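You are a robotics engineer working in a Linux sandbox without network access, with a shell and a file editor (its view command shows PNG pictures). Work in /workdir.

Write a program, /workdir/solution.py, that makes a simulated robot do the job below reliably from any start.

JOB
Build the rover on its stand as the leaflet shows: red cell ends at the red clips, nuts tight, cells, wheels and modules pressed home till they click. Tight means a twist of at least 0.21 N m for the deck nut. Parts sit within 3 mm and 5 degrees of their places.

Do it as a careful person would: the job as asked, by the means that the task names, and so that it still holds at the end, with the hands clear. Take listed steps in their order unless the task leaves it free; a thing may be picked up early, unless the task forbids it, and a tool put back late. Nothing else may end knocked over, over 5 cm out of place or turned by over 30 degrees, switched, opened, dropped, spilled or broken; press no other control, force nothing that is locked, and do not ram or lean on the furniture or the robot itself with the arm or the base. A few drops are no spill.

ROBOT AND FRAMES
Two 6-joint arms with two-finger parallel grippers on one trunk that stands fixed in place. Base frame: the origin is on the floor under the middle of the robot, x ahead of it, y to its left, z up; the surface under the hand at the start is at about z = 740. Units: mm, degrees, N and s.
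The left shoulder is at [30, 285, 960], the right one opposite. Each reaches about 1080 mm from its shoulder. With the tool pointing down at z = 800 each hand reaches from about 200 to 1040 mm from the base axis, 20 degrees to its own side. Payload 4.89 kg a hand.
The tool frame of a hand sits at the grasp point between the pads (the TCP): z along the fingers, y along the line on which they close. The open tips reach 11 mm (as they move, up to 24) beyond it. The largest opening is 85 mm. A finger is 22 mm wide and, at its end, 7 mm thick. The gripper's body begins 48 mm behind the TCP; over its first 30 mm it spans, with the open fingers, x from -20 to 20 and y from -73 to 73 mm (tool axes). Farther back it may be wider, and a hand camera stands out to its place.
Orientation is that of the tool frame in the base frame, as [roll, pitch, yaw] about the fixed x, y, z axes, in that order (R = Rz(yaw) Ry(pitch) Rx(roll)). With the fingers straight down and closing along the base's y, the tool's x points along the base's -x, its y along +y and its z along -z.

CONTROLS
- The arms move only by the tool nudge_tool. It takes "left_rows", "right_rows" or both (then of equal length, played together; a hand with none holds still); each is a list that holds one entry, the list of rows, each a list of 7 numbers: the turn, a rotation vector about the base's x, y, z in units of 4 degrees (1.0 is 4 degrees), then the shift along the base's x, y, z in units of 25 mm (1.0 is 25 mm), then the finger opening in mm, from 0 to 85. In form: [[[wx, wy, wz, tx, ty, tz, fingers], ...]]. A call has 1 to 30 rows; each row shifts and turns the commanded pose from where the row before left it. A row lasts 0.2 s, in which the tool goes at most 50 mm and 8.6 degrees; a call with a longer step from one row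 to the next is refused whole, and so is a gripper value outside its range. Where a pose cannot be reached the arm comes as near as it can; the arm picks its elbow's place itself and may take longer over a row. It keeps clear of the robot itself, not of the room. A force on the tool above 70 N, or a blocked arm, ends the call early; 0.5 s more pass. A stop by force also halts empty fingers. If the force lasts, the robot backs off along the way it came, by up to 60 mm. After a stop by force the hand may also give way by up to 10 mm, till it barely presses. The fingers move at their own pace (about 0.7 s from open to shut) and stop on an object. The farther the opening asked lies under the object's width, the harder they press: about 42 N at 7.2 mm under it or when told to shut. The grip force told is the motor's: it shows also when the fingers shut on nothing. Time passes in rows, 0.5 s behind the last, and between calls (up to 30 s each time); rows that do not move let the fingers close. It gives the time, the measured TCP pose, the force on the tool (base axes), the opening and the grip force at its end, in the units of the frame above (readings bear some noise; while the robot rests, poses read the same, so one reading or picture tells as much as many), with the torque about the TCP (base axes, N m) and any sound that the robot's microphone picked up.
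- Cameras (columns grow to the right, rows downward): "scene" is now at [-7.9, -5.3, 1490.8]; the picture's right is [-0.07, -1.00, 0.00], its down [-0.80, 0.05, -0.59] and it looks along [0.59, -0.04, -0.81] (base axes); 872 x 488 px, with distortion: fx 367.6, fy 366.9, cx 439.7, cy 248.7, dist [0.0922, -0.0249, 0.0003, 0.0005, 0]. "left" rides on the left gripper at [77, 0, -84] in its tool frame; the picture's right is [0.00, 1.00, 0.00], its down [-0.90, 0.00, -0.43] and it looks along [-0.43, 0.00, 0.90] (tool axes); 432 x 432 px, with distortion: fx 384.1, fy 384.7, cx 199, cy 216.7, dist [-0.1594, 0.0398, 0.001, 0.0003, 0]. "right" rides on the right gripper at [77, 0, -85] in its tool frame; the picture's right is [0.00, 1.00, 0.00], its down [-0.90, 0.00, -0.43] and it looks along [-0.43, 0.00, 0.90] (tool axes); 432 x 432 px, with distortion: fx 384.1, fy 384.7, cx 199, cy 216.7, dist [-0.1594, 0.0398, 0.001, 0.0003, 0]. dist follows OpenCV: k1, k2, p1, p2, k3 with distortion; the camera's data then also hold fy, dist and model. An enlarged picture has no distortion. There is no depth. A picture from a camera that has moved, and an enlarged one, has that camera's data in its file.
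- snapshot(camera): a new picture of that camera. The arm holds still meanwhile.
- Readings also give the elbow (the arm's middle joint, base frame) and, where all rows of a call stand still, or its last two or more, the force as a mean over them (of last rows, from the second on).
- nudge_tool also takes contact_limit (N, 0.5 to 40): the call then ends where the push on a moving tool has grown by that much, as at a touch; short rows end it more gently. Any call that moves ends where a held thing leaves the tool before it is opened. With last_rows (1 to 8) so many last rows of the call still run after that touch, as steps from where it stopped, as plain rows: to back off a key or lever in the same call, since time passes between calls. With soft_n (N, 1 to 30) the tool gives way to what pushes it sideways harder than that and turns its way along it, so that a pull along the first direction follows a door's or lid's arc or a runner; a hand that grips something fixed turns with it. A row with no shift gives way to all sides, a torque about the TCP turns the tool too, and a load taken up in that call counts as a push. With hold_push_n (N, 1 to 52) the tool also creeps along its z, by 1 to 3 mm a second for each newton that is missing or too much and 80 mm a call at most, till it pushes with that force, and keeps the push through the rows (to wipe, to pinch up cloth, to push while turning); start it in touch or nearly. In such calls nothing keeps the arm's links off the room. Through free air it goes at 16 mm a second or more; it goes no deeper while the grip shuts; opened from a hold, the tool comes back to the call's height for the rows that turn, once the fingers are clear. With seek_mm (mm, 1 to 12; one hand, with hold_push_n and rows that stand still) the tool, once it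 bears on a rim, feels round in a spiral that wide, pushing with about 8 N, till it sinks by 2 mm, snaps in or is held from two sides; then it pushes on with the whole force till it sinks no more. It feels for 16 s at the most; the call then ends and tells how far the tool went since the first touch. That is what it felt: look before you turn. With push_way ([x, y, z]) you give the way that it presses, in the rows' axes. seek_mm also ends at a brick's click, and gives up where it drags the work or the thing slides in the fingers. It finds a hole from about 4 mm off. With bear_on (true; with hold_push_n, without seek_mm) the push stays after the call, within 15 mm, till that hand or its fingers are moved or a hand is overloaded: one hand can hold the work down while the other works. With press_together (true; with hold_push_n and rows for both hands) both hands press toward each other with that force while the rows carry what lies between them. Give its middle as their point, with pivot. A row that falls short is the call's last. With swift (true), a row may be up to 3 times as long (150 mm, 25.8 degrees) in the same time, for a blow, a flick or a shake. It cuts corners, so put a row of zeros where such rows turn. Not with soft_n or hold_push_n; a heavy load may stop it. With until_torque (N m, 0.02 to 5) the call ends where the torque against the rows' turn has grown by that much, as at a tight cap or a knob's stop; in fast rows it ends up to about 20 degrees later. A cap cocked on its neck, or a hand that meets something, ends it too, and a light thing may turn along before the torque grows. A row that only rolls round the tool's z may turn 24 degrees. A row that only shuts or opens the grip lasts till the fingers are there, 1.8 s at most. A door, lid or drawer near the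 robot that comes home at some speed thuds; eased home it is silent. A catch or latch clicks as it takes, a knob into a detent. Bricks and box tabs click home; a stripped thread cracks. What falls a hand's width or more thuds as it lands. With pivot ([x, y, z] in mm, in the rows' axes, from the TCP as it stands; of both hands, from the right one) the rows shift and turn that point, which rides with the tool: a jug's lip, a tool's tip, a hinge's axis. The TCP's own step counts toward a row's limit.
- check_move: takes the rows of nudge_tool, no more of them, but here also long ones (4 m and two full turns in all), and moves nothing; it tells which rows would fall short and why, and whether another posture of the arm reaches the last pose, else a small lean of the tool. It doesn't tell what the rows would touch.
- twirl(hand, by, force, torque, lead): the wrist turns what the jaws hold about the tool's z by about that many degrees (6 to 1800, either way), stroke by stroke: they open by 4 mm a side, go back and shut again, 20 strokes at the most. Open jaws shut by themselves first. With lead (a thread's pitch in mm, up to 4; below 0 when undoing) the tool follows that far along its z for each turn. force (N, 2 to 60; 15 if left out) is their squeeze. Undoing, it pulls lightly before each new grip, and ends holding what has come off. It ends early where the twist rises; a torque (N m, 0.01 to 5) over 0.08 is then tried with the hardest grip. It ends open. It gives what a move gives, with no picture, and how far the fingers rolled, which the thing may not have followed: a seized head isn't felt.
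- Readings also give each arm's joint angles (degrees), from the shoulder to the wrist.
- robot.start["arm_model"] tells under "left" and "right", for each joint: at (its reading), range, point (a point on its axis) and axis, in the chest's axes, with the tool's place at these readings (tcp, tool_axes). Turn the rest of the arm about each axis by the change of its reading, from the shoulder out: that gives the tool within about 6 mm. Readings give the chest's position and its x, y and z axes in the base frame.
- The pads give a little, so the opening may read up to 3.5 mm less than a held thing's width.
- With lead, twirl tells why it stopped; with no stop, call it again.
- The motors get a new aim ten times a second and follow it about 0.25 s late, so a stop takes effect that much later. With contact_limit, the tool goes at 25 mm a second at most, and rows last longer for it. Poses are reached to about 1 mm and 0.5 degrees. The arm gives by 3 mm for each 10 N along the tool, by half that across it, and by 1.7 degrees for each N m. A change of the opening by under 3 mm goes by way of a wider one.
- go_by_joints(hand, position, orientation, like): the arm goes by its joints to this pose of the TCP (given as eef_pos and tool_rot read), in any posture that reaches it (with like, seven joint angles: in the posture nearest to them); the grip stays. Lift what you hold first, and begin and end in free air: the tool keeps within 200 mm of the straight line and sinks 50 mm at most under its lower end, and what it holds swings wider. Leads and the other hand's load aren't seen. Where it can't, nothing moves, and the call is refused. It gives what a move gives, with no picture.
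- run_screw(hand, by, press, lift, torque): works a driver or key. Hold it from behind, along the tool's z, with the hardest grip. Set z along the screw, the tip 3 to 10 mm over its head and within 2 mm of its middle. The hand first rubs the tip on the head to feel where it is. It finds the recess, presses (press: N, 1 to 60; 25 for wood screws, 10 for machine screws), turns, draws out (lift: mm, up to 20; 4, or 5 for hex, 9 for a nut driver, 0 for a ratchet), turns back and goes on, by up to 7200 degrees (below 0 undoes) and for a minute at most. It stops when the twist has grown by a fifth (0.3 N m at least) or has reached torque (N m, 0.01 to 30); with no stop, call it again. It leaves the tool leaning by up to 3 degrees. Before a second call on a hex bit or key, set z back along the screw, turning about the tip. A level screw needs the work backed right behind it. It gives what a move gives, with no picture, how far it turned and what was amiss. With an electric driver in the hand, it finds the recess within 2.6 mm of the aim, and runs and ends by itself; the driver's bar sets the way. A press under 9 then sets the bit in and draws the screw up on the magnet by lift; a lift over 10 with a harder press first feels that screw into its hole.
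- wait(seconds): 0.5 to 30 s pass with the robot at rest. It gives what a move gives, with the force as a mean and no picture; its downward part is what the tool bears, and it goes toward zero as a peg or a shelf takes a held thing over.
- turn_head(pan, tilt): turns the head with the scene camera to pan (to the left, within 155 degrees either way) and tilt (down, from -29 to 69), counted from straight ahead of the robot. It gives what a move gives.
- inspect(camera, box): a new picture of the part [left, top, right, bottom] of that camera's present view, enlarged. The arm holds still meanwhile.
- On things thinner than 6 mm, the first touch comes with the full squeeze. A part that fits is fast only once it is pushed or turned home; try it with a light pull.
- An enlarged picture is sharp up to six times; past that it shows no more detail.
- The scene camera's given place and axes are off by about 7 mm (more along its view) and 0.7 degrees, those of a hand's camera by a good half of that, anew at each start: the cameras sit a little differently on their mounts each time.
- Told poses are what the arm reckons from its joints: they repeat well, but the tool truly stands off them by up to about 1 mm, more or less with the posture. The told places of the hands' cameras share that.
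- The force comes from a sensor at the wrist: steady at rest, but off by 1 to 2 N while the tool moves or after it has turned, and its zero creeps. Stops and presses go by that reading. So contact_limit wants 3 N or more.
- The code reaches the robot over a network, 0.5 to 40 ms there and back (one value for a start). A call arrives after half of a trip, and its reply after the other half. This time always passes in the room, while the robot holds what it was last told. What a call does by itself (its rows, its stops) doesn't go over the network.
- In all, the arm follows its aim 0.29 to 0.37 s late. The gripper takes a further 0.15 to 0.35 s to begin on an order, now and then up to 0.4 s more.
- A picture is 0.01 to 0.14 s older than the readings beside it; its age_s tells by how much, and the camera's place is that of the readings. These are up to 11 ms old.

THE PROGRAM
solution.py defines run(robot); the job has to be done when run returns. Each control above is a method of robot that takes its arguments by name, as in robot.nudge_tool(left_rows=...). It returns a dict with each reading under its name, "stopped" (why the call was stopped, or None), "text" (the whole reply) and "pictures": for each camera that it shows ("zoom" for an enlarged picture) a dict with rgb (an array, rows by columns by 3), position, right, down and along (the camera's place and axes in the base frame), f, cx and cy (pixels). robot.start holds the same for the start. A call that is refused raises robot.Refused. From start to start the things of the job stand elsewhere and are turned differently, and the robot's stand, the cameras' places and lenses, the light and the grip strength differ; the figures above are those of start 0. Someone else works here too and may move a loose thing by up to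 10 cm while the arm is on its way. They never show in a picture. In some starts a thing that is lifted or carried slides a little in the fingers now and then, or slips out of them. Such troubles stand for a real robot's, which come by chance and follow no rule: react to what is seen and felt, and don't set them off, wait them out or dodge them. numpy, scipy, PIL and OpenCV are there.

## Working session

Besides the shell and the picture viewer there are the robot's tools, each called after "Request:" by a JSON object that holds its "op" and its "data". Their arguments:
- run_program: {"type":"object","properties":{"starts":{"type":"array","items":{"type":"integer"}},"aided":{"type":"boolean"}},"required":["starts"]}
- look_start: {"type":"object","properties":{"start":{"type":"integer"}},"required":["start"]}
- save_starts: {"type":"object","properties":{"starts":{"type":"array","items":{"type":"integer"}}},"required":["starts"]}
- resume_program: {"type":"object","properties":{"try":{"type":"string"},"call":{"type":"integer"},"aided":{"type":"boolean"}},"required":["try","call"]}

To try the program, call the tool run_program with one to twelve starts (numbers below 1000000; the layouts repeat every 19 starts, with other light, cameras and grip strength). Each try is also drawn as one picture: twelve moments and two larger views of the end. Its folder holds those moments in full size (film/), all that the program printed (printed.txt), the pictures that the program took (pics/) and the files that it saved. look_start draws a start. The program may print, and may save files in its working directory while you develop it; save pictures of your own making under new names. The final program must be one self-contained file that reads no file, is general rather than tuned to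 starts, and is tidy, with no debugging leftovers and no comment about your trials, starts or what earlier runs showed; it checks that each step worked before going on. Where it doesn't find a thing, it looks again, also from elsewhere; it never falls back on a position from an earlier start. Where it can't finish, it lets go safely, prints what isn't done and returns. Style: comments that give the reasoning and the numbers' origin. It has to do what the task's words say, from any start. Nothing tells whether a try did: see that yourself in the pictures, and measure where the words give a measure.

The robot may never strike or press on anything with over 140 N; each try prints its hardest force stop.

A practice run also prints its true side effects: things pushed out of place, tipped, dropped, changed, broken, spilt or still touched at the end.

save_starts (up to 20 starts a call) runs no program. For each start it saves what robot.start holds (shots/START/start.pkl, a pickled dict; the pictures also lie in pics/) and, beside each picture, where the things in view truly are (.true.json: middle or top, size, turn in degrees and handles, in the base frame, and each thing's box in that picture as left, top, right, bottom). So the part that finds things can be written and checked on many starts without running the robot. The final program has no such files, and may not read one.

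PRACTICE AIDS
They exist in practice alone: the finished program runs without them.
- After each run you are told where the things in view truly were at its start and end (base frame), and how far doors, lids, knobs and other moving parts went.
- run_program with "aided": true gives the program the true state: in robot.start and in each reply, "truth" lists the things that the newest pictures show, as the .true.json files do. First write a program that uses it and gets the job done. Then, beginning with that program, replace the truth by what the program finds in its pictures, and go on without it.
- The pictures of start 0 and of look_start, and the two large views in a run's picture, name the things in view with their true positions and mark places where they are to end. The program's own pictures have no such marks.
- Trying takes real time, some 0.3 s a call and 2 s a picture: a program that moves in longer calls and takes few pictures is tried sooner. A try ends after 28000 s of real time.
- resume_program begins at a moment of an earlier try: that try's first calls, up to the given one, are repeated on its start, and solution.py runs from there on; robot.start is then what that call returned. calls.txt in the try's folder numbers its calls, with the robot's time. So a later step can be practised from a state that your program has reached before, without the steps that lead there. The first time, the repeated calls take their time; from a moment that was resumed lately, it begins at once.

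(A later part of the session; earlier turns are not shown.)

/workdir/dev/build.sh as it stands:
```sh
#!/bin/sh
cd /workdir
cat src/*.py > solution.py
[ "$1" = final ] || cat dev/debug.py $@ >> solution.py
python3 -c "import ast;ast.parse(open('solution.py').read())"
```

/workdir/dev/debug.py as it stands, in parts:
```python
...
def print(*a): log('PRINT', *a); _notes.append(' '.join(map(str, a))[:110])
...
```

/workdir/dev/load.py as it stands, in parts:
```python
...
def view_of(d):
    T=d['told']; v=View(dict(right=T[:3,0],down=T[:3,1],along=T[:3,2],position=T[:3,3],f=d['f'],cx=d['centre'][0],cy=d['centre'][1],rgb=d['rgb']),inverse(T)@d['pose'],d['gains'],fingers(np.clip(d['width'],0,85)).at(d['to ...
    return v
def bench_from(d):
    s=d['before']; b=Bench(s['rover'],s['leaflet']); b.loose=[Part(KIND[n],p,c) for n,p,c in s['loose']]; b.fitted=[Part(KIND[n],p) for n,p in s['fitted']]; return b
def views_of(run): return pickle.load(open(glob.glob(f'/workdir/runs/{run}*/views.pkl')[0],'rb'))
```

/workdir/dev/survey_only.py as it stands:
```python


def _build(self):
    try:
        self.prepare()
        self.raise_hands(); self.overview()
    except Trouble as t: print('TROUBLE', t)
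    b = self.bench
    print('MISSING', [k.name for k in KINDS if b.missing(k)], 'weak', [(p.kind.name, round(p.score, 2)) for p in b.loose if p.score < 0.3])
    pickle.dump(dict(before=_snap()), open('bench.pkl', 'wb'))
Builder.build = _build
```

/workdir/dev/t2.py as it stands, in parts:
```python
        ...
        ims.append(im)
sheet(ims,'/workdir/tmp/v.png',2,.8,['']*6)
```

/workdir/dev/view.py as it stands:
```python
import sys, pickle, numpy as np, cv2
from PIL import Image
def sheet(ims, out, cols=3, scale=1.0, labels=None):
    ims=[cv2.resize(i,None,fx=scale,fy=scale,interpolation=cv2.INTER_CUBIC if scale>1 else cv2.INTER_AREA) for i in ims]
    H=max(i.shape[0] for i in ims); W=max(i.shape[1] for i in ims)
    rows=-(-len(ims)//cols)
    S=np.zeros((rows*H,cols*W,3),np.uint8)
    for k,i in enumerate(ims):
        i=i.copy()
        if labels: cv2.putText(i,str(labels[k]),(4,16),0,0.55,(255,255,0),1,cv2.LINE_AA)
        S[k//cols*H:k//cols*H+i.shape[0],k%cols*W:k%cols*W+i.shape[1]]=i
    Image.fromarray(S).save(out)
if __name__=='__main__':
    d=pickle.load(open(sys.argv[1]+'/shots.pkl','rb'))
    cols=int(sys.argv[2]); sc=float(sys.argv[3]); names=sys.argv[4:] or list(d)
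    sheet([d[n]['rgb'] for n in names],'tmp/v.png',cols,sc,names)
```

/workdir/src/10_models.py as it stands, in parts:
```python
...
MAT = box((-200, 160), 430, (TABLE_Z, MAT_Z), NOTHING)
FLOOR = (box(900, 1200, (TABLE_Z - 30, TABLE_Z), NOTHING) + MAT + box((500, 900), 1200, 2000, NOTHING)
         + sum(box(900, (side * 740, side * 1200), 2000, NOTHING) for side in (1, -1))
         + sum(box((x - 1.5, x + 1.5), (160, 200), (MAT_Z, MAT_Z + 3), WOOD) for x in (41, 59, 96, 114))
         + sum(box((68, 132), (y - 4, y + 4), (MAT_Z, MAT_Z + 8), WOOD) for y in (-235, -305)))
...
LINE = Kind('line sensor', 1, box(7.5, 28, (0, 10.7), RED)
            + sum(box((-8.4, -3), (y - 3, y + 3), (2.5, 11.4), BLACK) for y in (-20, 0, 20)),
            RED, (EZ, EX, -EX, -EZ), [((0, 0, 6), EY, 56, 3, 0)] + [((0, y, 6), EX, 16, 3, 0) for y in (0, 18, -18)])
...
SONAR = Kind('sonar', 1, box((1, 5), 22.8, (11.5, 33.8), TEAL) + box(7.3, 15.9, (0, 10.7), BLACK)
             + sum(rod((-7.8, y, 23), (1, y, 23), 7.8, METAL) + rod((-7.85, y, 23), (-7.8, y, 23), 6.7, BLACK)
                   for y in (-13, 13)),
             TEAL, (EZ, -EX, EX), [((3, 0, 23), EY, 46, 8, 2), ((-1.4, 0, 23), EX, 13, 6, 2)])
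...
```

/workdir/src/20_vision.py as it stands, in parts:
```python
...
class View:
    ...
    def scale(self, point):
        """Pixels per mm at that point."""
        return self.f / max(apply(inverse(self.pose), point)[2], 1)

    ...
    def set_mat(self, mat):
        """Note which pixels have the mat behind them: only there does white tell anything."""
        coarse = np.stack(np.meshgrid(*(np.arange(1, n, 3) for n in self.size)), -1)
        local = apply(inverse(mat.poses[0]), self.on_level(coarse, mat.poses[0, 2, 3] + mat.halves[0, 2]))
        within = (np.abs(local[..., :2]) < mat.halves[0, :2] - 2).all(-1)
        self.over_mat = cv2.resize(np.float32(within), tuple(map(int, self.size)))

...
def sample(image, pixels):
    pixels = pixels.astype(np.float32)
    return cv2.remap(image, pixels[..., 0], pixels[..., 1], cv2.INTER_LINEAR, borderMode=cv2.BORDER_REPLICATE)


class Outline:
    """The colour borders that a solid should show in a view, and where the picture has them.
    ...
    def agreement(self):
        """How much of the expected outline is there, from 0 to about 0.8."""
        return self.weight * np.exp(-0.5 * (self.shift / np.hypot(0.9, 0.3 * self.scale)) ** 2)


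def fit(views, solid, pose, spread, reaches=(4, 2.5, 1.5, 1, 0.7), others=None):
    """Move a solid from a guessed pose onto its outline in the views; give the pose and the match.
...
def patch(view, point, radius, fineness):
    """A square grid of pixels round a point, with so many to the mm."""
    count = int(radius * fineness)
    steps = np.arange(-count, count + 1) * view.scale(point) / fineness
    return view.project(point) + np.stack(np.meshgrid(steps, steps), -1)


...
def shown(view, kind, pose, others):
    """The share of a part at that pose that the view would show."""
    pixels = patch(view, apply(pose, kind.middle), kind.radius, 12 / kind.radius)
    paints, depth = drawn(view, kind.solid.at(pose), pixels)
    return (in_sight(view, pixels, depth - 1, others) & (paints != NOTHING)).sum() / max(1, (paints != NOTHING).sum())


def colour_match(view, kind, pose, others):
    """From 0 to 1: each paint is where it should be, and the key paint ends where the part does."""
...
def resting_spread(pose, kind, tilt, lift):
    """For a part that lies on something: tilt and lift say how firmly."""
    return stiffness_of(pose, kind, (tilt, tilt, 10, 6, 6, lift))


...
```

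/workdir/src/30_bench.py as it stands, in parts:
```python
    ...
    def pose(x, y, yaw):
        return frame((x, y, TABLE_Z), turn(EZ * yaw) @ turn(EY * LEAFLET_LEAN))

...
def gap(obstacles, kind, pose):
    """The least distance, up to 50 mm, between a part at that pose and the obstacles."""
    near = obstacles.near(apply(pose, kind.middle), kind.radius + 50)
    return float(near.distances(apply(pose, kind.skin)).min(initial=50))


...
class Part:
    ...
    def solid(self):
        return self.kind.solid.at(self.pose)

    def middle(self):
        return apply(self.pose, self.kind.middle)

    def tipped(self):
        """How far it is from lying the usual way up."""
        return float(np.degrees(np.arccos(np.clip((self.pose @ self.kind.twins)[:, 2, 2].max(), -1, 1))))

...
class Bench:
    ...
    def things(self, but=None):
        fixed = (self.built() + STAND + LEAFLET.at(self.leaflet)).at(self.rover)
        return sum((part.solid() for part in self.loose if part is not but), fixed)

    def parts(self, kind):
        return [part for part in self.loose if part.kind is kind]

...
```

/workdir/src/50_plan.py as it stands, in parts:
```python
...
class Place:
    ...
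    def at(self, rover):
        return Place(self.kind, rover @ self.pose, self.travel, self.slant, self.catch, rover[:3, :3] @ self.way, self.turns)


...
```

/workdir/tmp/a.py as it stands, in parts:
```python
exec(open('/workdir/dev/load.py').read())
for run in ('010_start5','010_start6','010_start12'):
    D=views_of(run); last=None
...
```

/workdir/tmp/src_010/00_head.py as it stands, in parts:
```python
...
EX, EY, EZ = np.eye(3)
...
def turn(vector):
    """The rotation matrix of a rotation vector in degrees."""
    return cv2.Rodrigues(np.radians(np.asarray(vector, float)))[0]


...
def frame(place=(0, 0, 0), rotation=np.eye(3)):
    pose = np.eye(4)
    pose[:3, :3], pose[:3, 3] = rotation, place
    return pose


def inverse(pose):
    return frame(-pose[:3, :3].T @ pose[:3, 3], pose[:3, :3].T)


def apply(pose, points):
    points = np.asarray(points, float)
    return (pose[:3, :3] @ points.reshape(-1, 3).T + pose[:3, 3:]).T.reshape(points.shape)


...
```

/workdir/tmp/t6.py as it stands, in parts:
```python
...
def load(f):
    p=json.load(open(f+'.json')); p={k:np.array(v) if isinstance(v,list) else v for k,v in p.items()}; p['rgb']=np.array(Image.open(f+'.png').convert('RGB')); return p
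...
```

```bash
cd /workdir; dev/build.sh dev/survey_only.py; export OMP_NUM_THREADS=1; cat > tmp/t.py <<'EOF'
exec(open('/workdir/dev/load.py').read())
for s in (4,5,6,12):
    D=views_of(f'010_start{s}'); d=[d for d in D if d['tag']=='take'][0]; pickle.dump(dict(before=d['before']),open(f'/workdir/benches/{s}.pkl','wb'))
EOF
python3 tmp/t.py; (python3 dev/t_fake.py 0 1 2 3 7 8 > tmp/f1.txt 2>&1 &  python3 dev/t_fake.py 9 10 11 14 16 > tmp/f2.txt 2>&1; wait); cat tmp/f1.txt tmp/f2.txt | uniq -c
```

```text
      1 start 0
      1   deck RELAY cost 8.3 right w54 o70 lean 3/0 yaw -85/0 slide [0. 0. 0.] at [ 115. -167.  -20.] tip 3
      7 line sensor: there is no way to grasp the line sensor
      1 Giving up: no line sensor could be fitted.  Not done: line sensor, motor, motor, motor, motor, deck, nut, nut, wheel, wheel, wheel, wheel, controller, beacon, sonar
      1   sim 207s cpu 12s
      1 start 1
      8 line sensor: there is no way to grasp the line sensor
      1 Giving up: no line sensor could be fitted.  Not done: line sensor, motor, motor, motor, motor, deck, nut, nut, wheel, wheel, wheel, wheel, controller, beacon, sonar
      1   sim 189s cpu 11s
      1 start 2
      1   motor RELAY cost 3.5 right w20 o36 lean 0/0 yaw -89/0 slide [0. 0. 0.] at [-135. -163.  -21.] tip 0
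      1   motor RELAY cost 3.1 right w20 o36 lean 0/0 yaw 90/0 slide [0. 0. 0.] at [ -80. -163.  -21.] tip 0
      6 line sensor: there is no way to grasp the line sensor
      1 Giving up: no line sensor could be fitted.  Not done: line sensor, motor, motor, motor, motor, deck, nut, nut, wheel, wheel, wheel, wheel, controller, beacon, sonar
      1   sim 215s cpu 19s
      1 start 3
      1 The rover is built.
      1   sim 478s cpu 30s
      1 start 7
      1   deck RELAY cost 10.7 left w54 o70 lean 1/0 yaw 89/0 slide [0. 0. 0.] at [ 101. -271.  -15.] tip 1
      1   nut RELAY cost 4.6 right w28 o44 lean 0/0 yaw 0/0 slide [0. 0. 0.] at [ -31. -233.  -23.] tip 0
      6 line sensor: there is no way to grasp the line sensor
      1 Giving up: no line sensor could be fitted.  Not done: line sensor, motor, motor, motor, motor, deck, nut, nut, wheel, wheel, wheel, wheel, controller, beacon, sonar
      1   sim 208s cpu 19s
      1 start 8
      8 spacer: there is no way to grasp the spacer
      1 Giving up: no spacer could be fitted.  Not done: spacer, cell, cell, line sensor, motor, motor, motor, motor, deck, nut, nut, wheel, wheel, wheel, wheel, controller, beacon, sonar
      1   sim 103s cpu 10s
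      1 start 9
      1   cell RELAY cost 18.7 left w65 o81 lean 45/0 yaw -179/0 slide [0. 0. 0.] at [173. 185. -33.] tip 2
      8 line sensor: there is no way to grasp the line sensor
      1 Giving up: no line sensor could be fitted.  Not done: line sensor, motor, motor, motor, motor, deck, nut, nut, wheel, wheel, wheel, wheel, controller, beacon, sonar
      1   sim 223s cpu 15s
      1 start 10
      1   deck RELAY cost 7.3 right w54 o70 lean 1/0 yaw 90/0 slide [0. 0. 0.] at [ 102. -271.  -17.] tip 1
      1   nut RELAY cost 3.3 right w28 o44 lean 0/0 yaw 45/0 slide [0. 0. 0.] at [  22. -207.  -24.] tip 0
      6 line sensor: there is no way to grasp the line sensor
      1 Giving up: no line sensor could be fitted.  Not done: line sensor, motor, motor, motor, motor, deck, nut, nut, wheel, wheel, wheel, wheel, controller, beacon, sonar
      1   sim 209s cpu 15s
      1 start 11
      1   cell RELAY cost 10.3 left w65 o81 lean 0/0 yaw 84/0 slide [0. 0. 0.] at [ 79.  74. -22.] tip 0
      1 The rover is built.
      1   sim 503s cpu 32s
      1 start 14
      8 spacer: there is no way to grasp the spacer
      1 Giving up: no spacer could be fitted.  Not done: spacer, cell, cell, line sensor, motor, motor, motor, motor, deck, nut, nut, wheel, wheel, wheel, wheel, controller, beacon, sonar
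      1   sim 104s cpu 16s
      1 start 16
      1   controller RELAY cost 8.2 right w44 o60 lean 0/0 yaw -86/0 slide [0. 0. 0.] at [101.  89. -20.] tip 0
      1 The rover is built.
      1   sim 507s cpu 30s
```

Request:
{"op": "run_program", "data": {"starts": [32,34,36,37], "aided": true}}

```text
start 32: the program ran to its end; ended at 90 s after 37 calls; force stops 0; side effects: none; picture: runs/012_start32/film.png
truly, at the start (base frame, mm): gear motor middle [450.0, 113.0, 760.0], turned 89.0 degrees; gear motor middle [450.0, -213.0, 760.0], turned 91.0 degrees; gear motor middle [505.0, 113.0, 760.0], turned 89.0 degrees; gear motor middle [505.0, -213.0, 760.0], turned 91.0 degrees; deck spacer middle [428.0, 23.0, 760.0], turned -30.0 degrees; deck spacer middle [454.0, -80.0, 760.0], turned -67.0 degrees; top deck middle [685.0, -320.0, 765.0], turned 0.0 degrees; rover wheel middle [470.0, 225.0, 758.0], turned -90.0 degrees; rover wheel middle [447.0, -300.0, 758.0], turned 103.0 degrees; rover wheel middle [470.0, 315.0, 758.0], turned -90.0 degrees; rover wheel middle [470.0, -415.0, 758.0], turned -90.0 degrees; battery cell middle [731.0, 196.0, 759.0], turned 174.0 degrees; deck nut middle [605.0, -196.0, 757.0], turned -116.0 degrees; battery cell middle [634.0, 130.0, 759.0], turned -90.0 degrees; deck nut middle [609.0, -259.0, 757.0], turned -143.0 degrees; controller board middle [684.0, 40.0, 760.0], turned 151.0 degrees
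truly, at the end (base frame, mm): gear motor middle [450.0, 113.0, 760.0], turned 89.0 degrees; gear motor middle [450.0, -212.0, 760.0], turned 91.0 degrees; gear motor middle [505.0, 113.0, 760.0], turned 89.0 degrees; gear motor middle [505.0, -212.0, 760.0], turned 91.0 degrees; deck spacer middle [428.0, 23.0, 760.0], turned -30.0 degrees; deck spacer middle [454.0, -80.0, 760.0], turned -67.0 degrees; top deck middle [685.0, -320.0, 765.0], turned 0.0 degrees; rover wheel middle [470.0, 225.0, 758.0], turned -90.0 degrees; rover wheel middle [447.0, -300.0, 758.0], turned 103.0 degrees; rover wheel middle [470.0, 315.0, 758.0], turned -90.0 degrees; rover wheel middle [470.0, -415.0, 758.0], turned -90.0 degrees; battery cell middle [731.0, 198.0, 759.0], turned 174.0 degrees; deck nut middle [605.0, -196.0, 757.0], turned -116.0 degrees; battery cell middle [634.0, 130.0, 759.0], turned -90.0 degrees; deck nut middle [609.0, -259.0, 757.0], turned -143.0 degrees; controller board middle [684.0, 40.0, 760.0], turned 151.0 degrees
                                                                                                                                                                                                                                                                                                                                                                                                                                                                                                                                                                                                                                                                                                                                                                                                                                                                                                                                                                                                                                                                                                                                                                                                                                                                                                                                                                                                  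                                                                                                                                                                                                                                                                                                                                                                                                                                                                                                                                                                                                                                                                                                                                                                                                                                                                                                                                                                                                                                                                                                                                                                              
MISSING [] weak []

start 34: the program ran to its end; ended at 90 s after 37 calls; force stops 0; side effects: none; picture: runs/012_start34/film.png
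truly, at the start (base frame, mm): gear motor middle [350.0, 213.0, 760.0], turned 91.0 degrees; gear motor middle [350.0, -113.0, 760.0], turned 89.0 degrees; gear motor middle [405.0, 213.0, 760.0], turned 91.0 degrees; gear motor middle [405.0, -113.0, 760.0], turned 89.0 degrees; deck spacer middle [596.0, -17.0, 760.0], turned -97.0 degrees; deck spacer middle [405.0, 159.0, 760.0], turned 178.0 degrees; top deck middle [585.0, -220.0, 765.0], turned 0.0 degrees; rover wheel middle [287.0, 287.0, 758.0], turned -88.0 degrees; rover wheel middle [370.0, -225.0, 758.0], turned -90.0 degrees; rover wheel middle [370.0, 415.0, 758.0], turned -90.0 degrees; rover wheel middle [370.0, -315.0, 758.0], turned -90.0 degrees; battery cell middle [577.0, 153.0, 759.0], turned -152.0 degrees; deck nut middle [408.0, -27.0, 757.0], turned 50.0 degrees; battery cell middle [483.0, 150.0, 759.0], turned -52.0 degrees; deck nut middle [461.0, -191.0, 757.0], turned -109.0 degrees; controller board middle [289.0, 127.0, 760.0], turned -16.0 degrees
truly, at the end (base frame, mm): gear motor middle [350.0, 212.0, 760.0], turned 91.0 degrees; gear motor middle [350.0, -113.0, 760.0], turned 89.0 degrees; gear motor middle [405.0, 212.0, 760.0], turned 91.0 degrees; gear motor middle [405.0, -113.0, 760.0], turned 89.0 degrees; deck spacer middle [596.0, -17.0, 760.0], turned -97.0 degrees; deck spacer middle [405.0, 159.0, 760.0], turned 178.0 degrees; top deck middle [585.0, -220.0, 765.0], turned 0.0 degrees; rover wheel middle [287.0, 287.0, 758.0], turned -88.0 degrees; rover wheel middle [370.0, -225.0, 758.0], turned -90.0 degrees; rover wheel middle [370.0, 415.0, 758.0], turned -90.0 degrees; rover wheel middle [370.0, -315.0, 758.0], turned -90.0 degrees; battery cell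 middle [576.0, 155.0, 759.0], turned -152.0 degrees; deck nut middle [408.0, -27.0, 757.0], turned 50.0 degrees; battery cell middle [482.0, 149.0, 759.0], turned -52.0 degrees; deck nut middle [461.0, -191.0, 757.0], turned -109.0 degrees; controller board middle [289.0, 127.0, 760.0], turned -16.0 degrees
                                                                                                                                                                                                                                                                                                                                                                                                                                                                                                                                                                                                                                                                                                                                                                                                                                                                                                                                                                                                                                                                                                                                                                                                                                                                                                                                                                                                                                                                                                                                                                                                                                                                                                                                                                                                                                                                                                                                                                                                                                                                                                                                                                          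                                                                                                                                                                                                                                                                                                                                                                                                      
MISSING [] weak []

start 36: the program ran to its end; ended at 90 s after 37 calls; force stops 0; side effects: none; picture: runs/012_start36/film.png
truly, at the start (base frame, mm): gear motor middle [400.0, 212.0, 760.0], turned 90.0 degrees; gear motor middle [400.0, -113.0, 760.0], turned 90.0 degrees; gear motor middle [455.0, 212.0, 760.0], turned 90.0 degrees; gear motor middle [455.0, -113.0, 760.0], turned 90.0 degrees; deck spacer middle [679.0, -46.0, 760.0], turned 154.0 degrees; deck spacer middle [316.0, 428.0, 747.0], turned -93.0 degrees; top deck middle [635.0, -220.0, 765.0], turned 0.0 degrees; rover wheel middle [420.0, 325.0, 758.0], turned -90.0 degrees; rover wheel middle [420.0, -225.0, 758.0], turned -90.0 degrees; rover wheel middle [420.0, 415.0, 758.0], turned -90.0 degrees; rover wheel middle [420.0, -315.0, 758.0], turned -90.0 degrees; battery cell middle [616.0, 139.0, 759.0], turned 30.0 degrees; deck nut middle [566.0, -35.0, 757.0], turned -49.0 degrees; battery cell middle [604.0, 263.0, 759.0], turned 127.0 degrees; deck nut middle [491.0, -172.0, 757.0], turned -26.0 degrees; controller board middle [497.0, 294.0, 760.0], turned 102.0 degrees
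truly, at the end (base frame, mm): gear motor middle [400.0, 212.0, 760.0], turned 90.0 degrees; gear motor middle [400.0, -113.0, 760.0], turned 90.0 degrees; gear motor middle [455.0, 212.0, 760.0], turned 90.0 degrees; gear motor middle [455.0, -113.0, 760.0], turned 90.0 degrees; deck spacer middle [679.0, -46.0, 760.0], turned 154.0 degrees; deck spacer middle [316.0, 428.0, 747.0], turned -93.0 degrees; top deck middle [635.0, -220.0, 765.0], turned 0.0 degrees; rover wheel middle [420.0, 325.0, 758.0], turned -90.0 degrees; rover wheel middle [420.0, -225.0, 758.0], turned -90.0 degrees; rover wheel middle [420.0, 415.0, 758.0], turned -90.0 degrees; rover wheel middle [420.0, -315.0, 758.0], turned -90.0 degrees; battery cell middle [616.0, 139.0, 759.0], turned 30.0 degrees; deck nut middle [566.0, -35.0, 757.0], turned -49.0 degrees; battery cell middle [604.0, 263.0, 759.0], turned 127.0 degrees; deck nut middle [491.0, -172.0, 757.0], turned -26.0 degrees; controller board middle [497.0, 294.0, 760.0], turned 102.0 degrees
                                                                                                                                                                                                                                                                                                                                                                                                                                                                                                                                                                                                                                                                                                                                                                                                                                                                                                                                                                                                                                                                                                                                                                                                                                                                                                                                                                                                    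                                                                                                                                                                                                                                                                                                                                                                                                                                                                                                                                                                                                                                                                                                                                                                                                                                                                                                                                                                                                                                                                                                                                                            
MISSING [] weak [('spacer', 0.22)]

start 37: the program ran to its end; ended at 91 s after 37 calls; force stops 0; side effects: none; picture: runs/012_start37/film.png
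truly, at the start (base frame, mm): gear motor middle [500.0, 113.0, 760.0], turned 89.0 degrees; gear motor middle [500.0, -213.0, 760.0], turned 91.0 degrees; gear motor middle [555.0, 113.0, 760.0], turned 89.0 degrees; gear motor middle [555.0, -213.0, 760.0], turned 91.0 degrees; deck spacer middle [412.0, 210.0, 750.0], turned -127.0 degrees; deck spacer middle [589.0, 97.0, 760.0], turned -87.0 degrees; top deck middle [735.0, -320.0, 765.0], turned 0.0 degrees; rover wheel middle [520.0, 225.0, 758.0], turned -90.0 degrees; rover wheel middle [520.0, -325.0, 758.0], turned -90.0 degrees; rover wheel middle [520.0, 315.0, 758.0], turned -90.0 degrees; rover wheel middle [567.0, -518.0, 748.0], turned 0.0 degrees; battery cell middle [710.0, 26.0, 759.0], turned 178.0 degrees; deck nut middle [662.0, -177.0, 757.0], turned -29.0 degrees; battery cell middle [684.0, 130.0, 759.0], turned -90.0 degrees; deck nut middle [605.0, -251.0, 757.0], turned 114.0 degrees; controller board middle [749.0, 208.0, 760.0], turned -81.0 degrees
truly, at the end (base frame, mm): gear motor middle [500.0, 113.0, 760.0], turned 89.0 degrees; gear motor middle [500.0, -212.0, 760.0], turned 91.0 degrees; gear motor middle [555.0, 113.0, 760.0], turned 89.0 degrees; gear motor middle [555.0, -212.0, 760.0], turned 91.0 degrees; deck spacer middle [412.0, 210.0, 750.0], turned -127.0 degrees; deck spacer middle [589.0, 97.0, 760.0], turned -87.0 degrees; top deck middle [735.0, -320.0, 765.0], turned 0.0 degrees; rover wheel middle [520.0, 225.0, 758.0], turned -90.0 degrees; rover wheel middle [520.0, -325.0, 758.0], turned -90.0 degrees; rover wheel middle [520.0, 315.0, 758.0], turned -90.0 degrees; rover wheel middle [567.0, -518.0, 748.0], turned 0.0 degrees; battery cell middle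 [710.0, 28.0, 759.0], turned 178.0 degrees; deck nut middle [662.0, -177.0, 757.0], turned -29.0 degrees; battery cell middle [684.0, 130.0, 759.0], turned -90.0 degrees; deck nut middle [605.0, -251.0, 757.0], turned 114.0 degrees; controller board middle [749.0, 208.0, 760.0], turned -81.0 degrees
                                                                                                                                                                                                                                                                                                                                                                                                                                                                                                                                                                                                                                                                                                                                                                                                                                                                                                                                                                                                                                                                                                                                                                                                                                                                                                                                                                                                                                                                                                                                                                                                                                                                                                                                                                                                                                                                                                                                                                                                                                                                                                                                                                                  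                                                                                                                                                                                                                                                                                                                                                                                              
MISSING [] weak []
```

```bash
cd /workdir; export OMP_NUM_THREADS=1; for s in 32 34 36 37; do cp runs/012_start$s/bench.pkl benches/$((s%19)).pkl; done; cat > tmp/t.py <<'EOF'
exec(open('/workdir/dev/load.py').read())
for s in range(19):
    b=bench_from(pickle.load(open(f'/workdir/benches/{s}.pkl','rb'))); out=[]
    for p in b.loose:
        g=gap(FLOOR.at(b.rover),p.kind,p.pose)
        if p.kind in (LINE,SONAR) or p.tipped()>3 or abs(g)>1.5 or p.score<0.3:
            out.append(f"{p.kind.name[:4]}{apply(inverse(b.rover),p.middle()).round().astype(int)}t{p.tipped():.0f}g{g:.1f}s{p.score:.2f}".replace(' ',',').replace(',,',',').replace(',,',',').replace('[,','['))
    print(s,*out)
EOF
python3 tmp/t.py
```

```text
0 deck[115,-167,-20]t3g-0.9s0.62 line[35,-202,-26]t180g-0.5s0.64 sona[-219,-3,-25]t1g-1.2s0.63
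1 line[181,-309,-35]t176g-1.6s0.54 sona[-222,332,-24]t2g-0.7s0.44 beac[-215,-292,-29]t3g-0.9s0.49
2 line[-110,-92,-26]t180g-0.3s0.63 sona[-52,242,-14]t0g-0.2s0.49 whee[-217,-225,-27]t14g-0.7s0.52
3 line[0,-301,-25]t0g0.5s0.54 sona[23,173,-14]t0g-0.4s0.50 whee[-117,365,-24]t1g-1.5s0.61
4 moto[-135,163,-22]t0g-1.5s0.65 line[47,-162,-24]t0g0.7s0.42 sona[0,111,-15]t0g-0.6s0.53 whee[-166,242,-25]t0g-1.7s0.62 whee[-116,364,-25]t0g-2.1s0.56
5 line[-196,-111,-26]t3g-0.6s0.51 sona[-97,92,-15]t0g-0.6s0.45
6 line[34,-98,-25]t0g-0.1s0.44 sona[-172,96,-14]t2g-0.8s0.50
7 cell[130,134,-20]t5g-0.1s0.45 line[32,-213,-24]t180g0.9s0.65 sona[-68,92,-15]t0g-0.7s0.47 whee[-217,-250,-27]t14g-0.3s0.73 whee[-117,274,-24]t0g-1.6s0.55 whee[-117,364,-25]t0g-1.9s0.52
8 line[-170,-56,-26]t0g-1.0s0.51 sona[-16,290,-15]t0g-0.6s0.49 whee[-204,-242,-23]t20g-0.3s0.66 spac[-212,149,-34]t90g-1.4s0.22
9 cell[173,185,-33]t2g-1.9s0.44 line[179,-268,-34]t174g-0.2s0.59 sona[-158,246,-16]t1g-1.7s0.43 whee[-203,-238,-25]t21g-1.0s0.58 whee[-81,245,-24]t0g-1.5s0.56 whee[-116,364,-25]t0g-2.2s0.52 whee[-116,-365,-21]t0g1.5s0.40 spac[-198,208,-23]t2g-1.7s0.68
10 line[21,-251,-25]t180g-0.2s0.53 sona[130,9,-14]t1g-0.4s0.52 spac[-192,15,-22]t1g-1.6s0.71
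11 line[68,-113,-25]t0g0.2s0.53 sona[-217,285,-25]t1g-0.9s0.54
12 deck[103,-272,-18]t1g-1.6s0.64 line[1,-301,-26]t180g-0.4s0.63 sona[19,106,-14]t0g0.1s0.48
13 deck[106,-272,-17]t3g-1.9s0.59 line[-176,-163,-26]t2g-1.0s0.44 sona[-45,97,-14]t0g-0.5s0.41
14 line[-1,-84,-25]t0g-0.0s0.46 sona[-130,223,-15]t0g-0.7s0.58 spac[-220,289,-34]t90g-0.9s0.38
15 line[-31,-157,-25]t0g0.4s0.47 sona[85,225,-15]t0g-0.8s0.62 whee[-198,237,-25]t1g-2.3s0.60 whee[-116,365,-25]t0g-1.7s0.46
16 line[-47,-76,-25]t0g-0.1s0.46 sona[-228,121,-25]t1g-1.8s0.45 whee[-219,235,-28]t14g-0.0s0.69 whee[-116,364,-25]t0g-1.9s0.54
17 line[-32,-139,-25]t0g0.4s0.52 sona[-237,63,-35]t90g-1.2s0.69 whee[-116,275,-25]t0g-1.7s0.54 whee[-116,365,-25]t0g-2.1s0.50 spac[-222,371,-33]t90g-0.0s0.22
18 line[117,-99,-25]t180g0.7s0.59 sona[-16,258,-15]t0g-1.0s0.48 whee[-116,365,-25]t1g-1.8s0.58
```

```bash
cd /workdir; export OMP_NUM_THREADS=1; cat > dev/crops.py <<'EOF'
# dev/crops.py KINDPREFIX runs... : best crops of that part in the views of survey runs
exec(open('/workdir/dev/load.py').read())
ims=[];names=[]
for run in sys.argv[2:]:
    D=views_of(run); b=bench_from(pickle.load(open(glob.glob(f'/workdir/runs/{run}*/bench.pkl')[0],'rb')))
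    p=min([p for p in b.loose if p.kind.name.startswith(sys.argv[1])],key=lambda p:p.score); c=[]
    for i,d in enumerate(D):
        v=view_of(d)
        if shown(v,p.kind,p.pose,b.things(but=p))>0.9 and (i>2 or 1): c.append((v.scale(p.middle()),i,v))
    c.sort(key=lambda x:-x[0])
    for sc,i,v in (c[:2]+c[-1:]):
        px=patch(v,p.middle(),p.kind.radius+10,130/(p.kind.radius+10)); ims.append(sample(v.raw,px)); names.append(f'{run[9:]} v{i} t{p.tipped():.0f}')
sheet(ims,'/workdir/tmp/v.png',6,1,names)
EOF
python3 dev/crops.py line 011_start{19,21,26,29,22,30,20,28}
```

```text
(no output)
```

View /workdir/tmp/v.png

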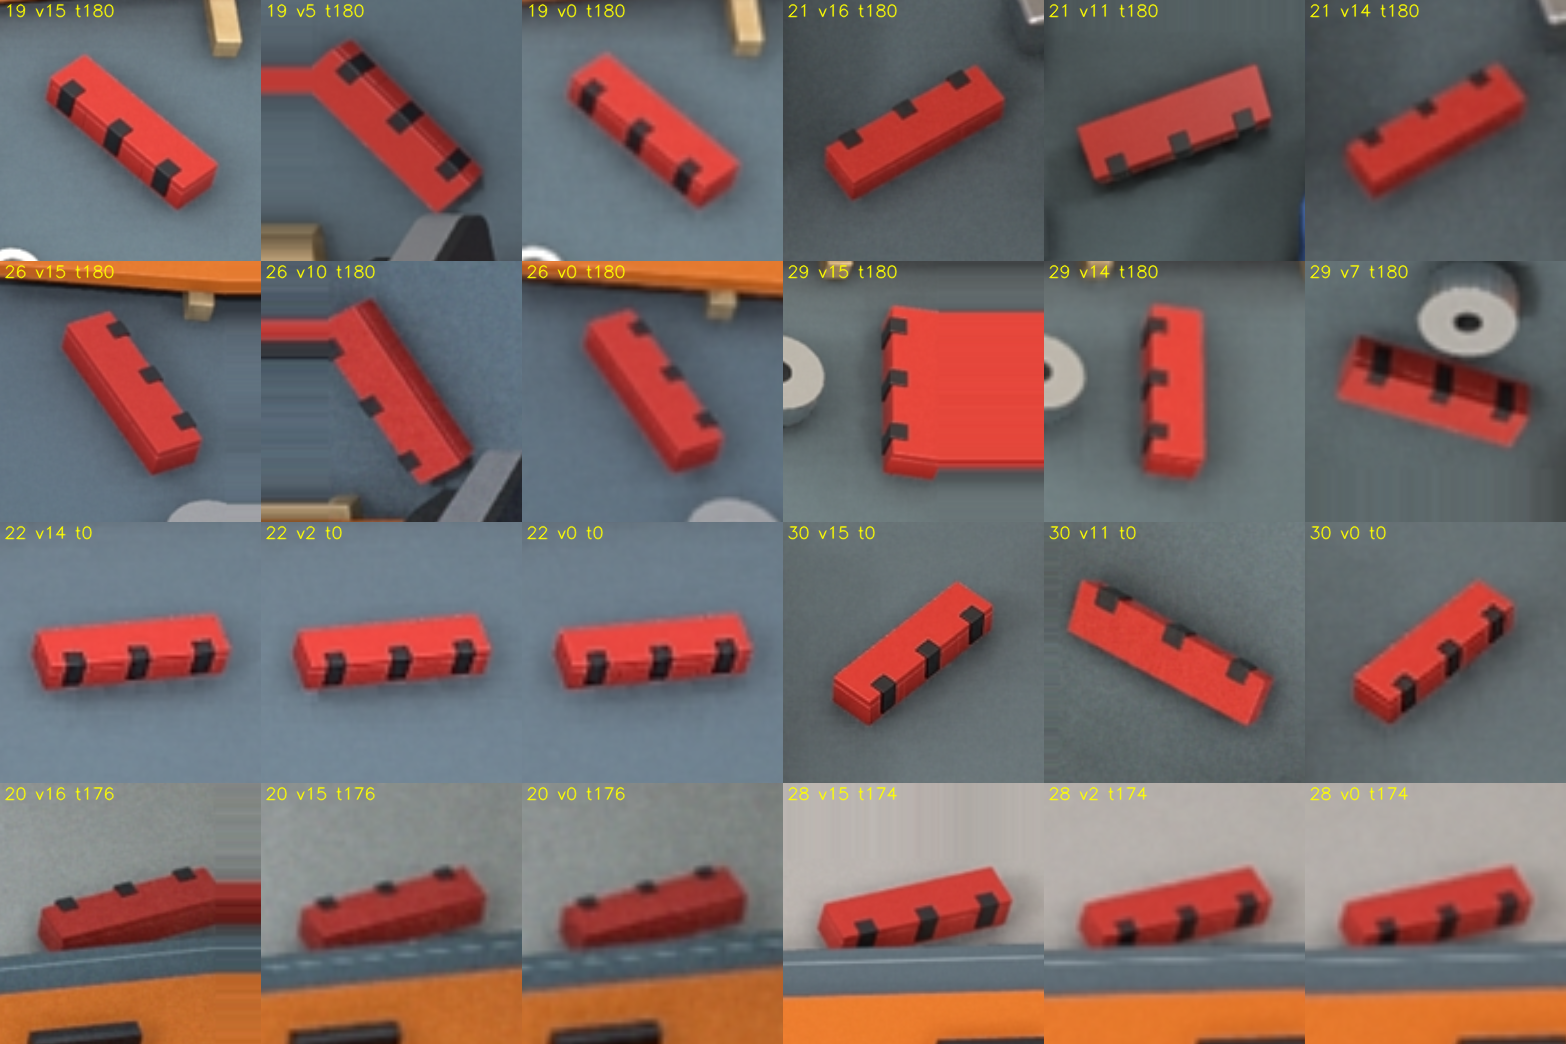

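```bash
cd /workdir; export OMP_NUM_THREADS=1; cat > tmp/t.py <<'EOF'
exec(open('/workdir/dev/load.py').read())
ims=[];names=[]
def crop(v,S,c,r,oth=None):
    px=patch(v,c,r,190/r); im=sample(v.raw,px).copy(); o=Outline(v,S,0.7,oth); k=(px[0,1,0]-px[0,0,0])
    for p,a in zip((o.pixels-px[0,0])/k,o.agreement()): cv2.circle(im,tuple(int(x) for x in p.round()),2,(0,255,0) if a>.3 else (255,0,255),-1)
    return im
for run,i in (('011_start19',2),('011_start21',11),('011_start26',2),('011_start22',2),('010_start12',None),('010_start6',None)):
    D=views_of(run)
    if i is None:
        i=[k for k,d in enumerate(D) if d['tag']=='take' and d.get('fits',[[0]])[0][0]=='line sensor'][-1]; b=bench_from(D[i]); pose=D[i]['fits'][0][1]
    else: b=bench_from(pickle.load(open(glob.glob(f'/workdir/runs/{run}*/bench.pkl')[0],'rb'))); pose=b.parts(LINE)[0].pose
    v=view_of(D[i]); v.set_mat(MAT.at(b.rover))
    flip=frame((0,0,10.7),turn(EX*180))
    if pose[2,2]<0: pose=pose@flip
    for P in (pose,pose@flip):
        p,e=fit([v],LINE.solid,P,resting_spread(P,LINE,1,.25),(5,4,2.5,1.5)); c=colour_match(v,LINE,p,None)
        ims.append(crop(v,LINE.solid.at(p),apply(p,LINE.middle),36)); names.append(f'{run[9:]} e{e:.2f} c{c:.2f}')
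sheet(ims,'/workdir/tmp/v.png',4,1,names)
EOF
python3 tmp/t.py
```

```text
(no output)
```

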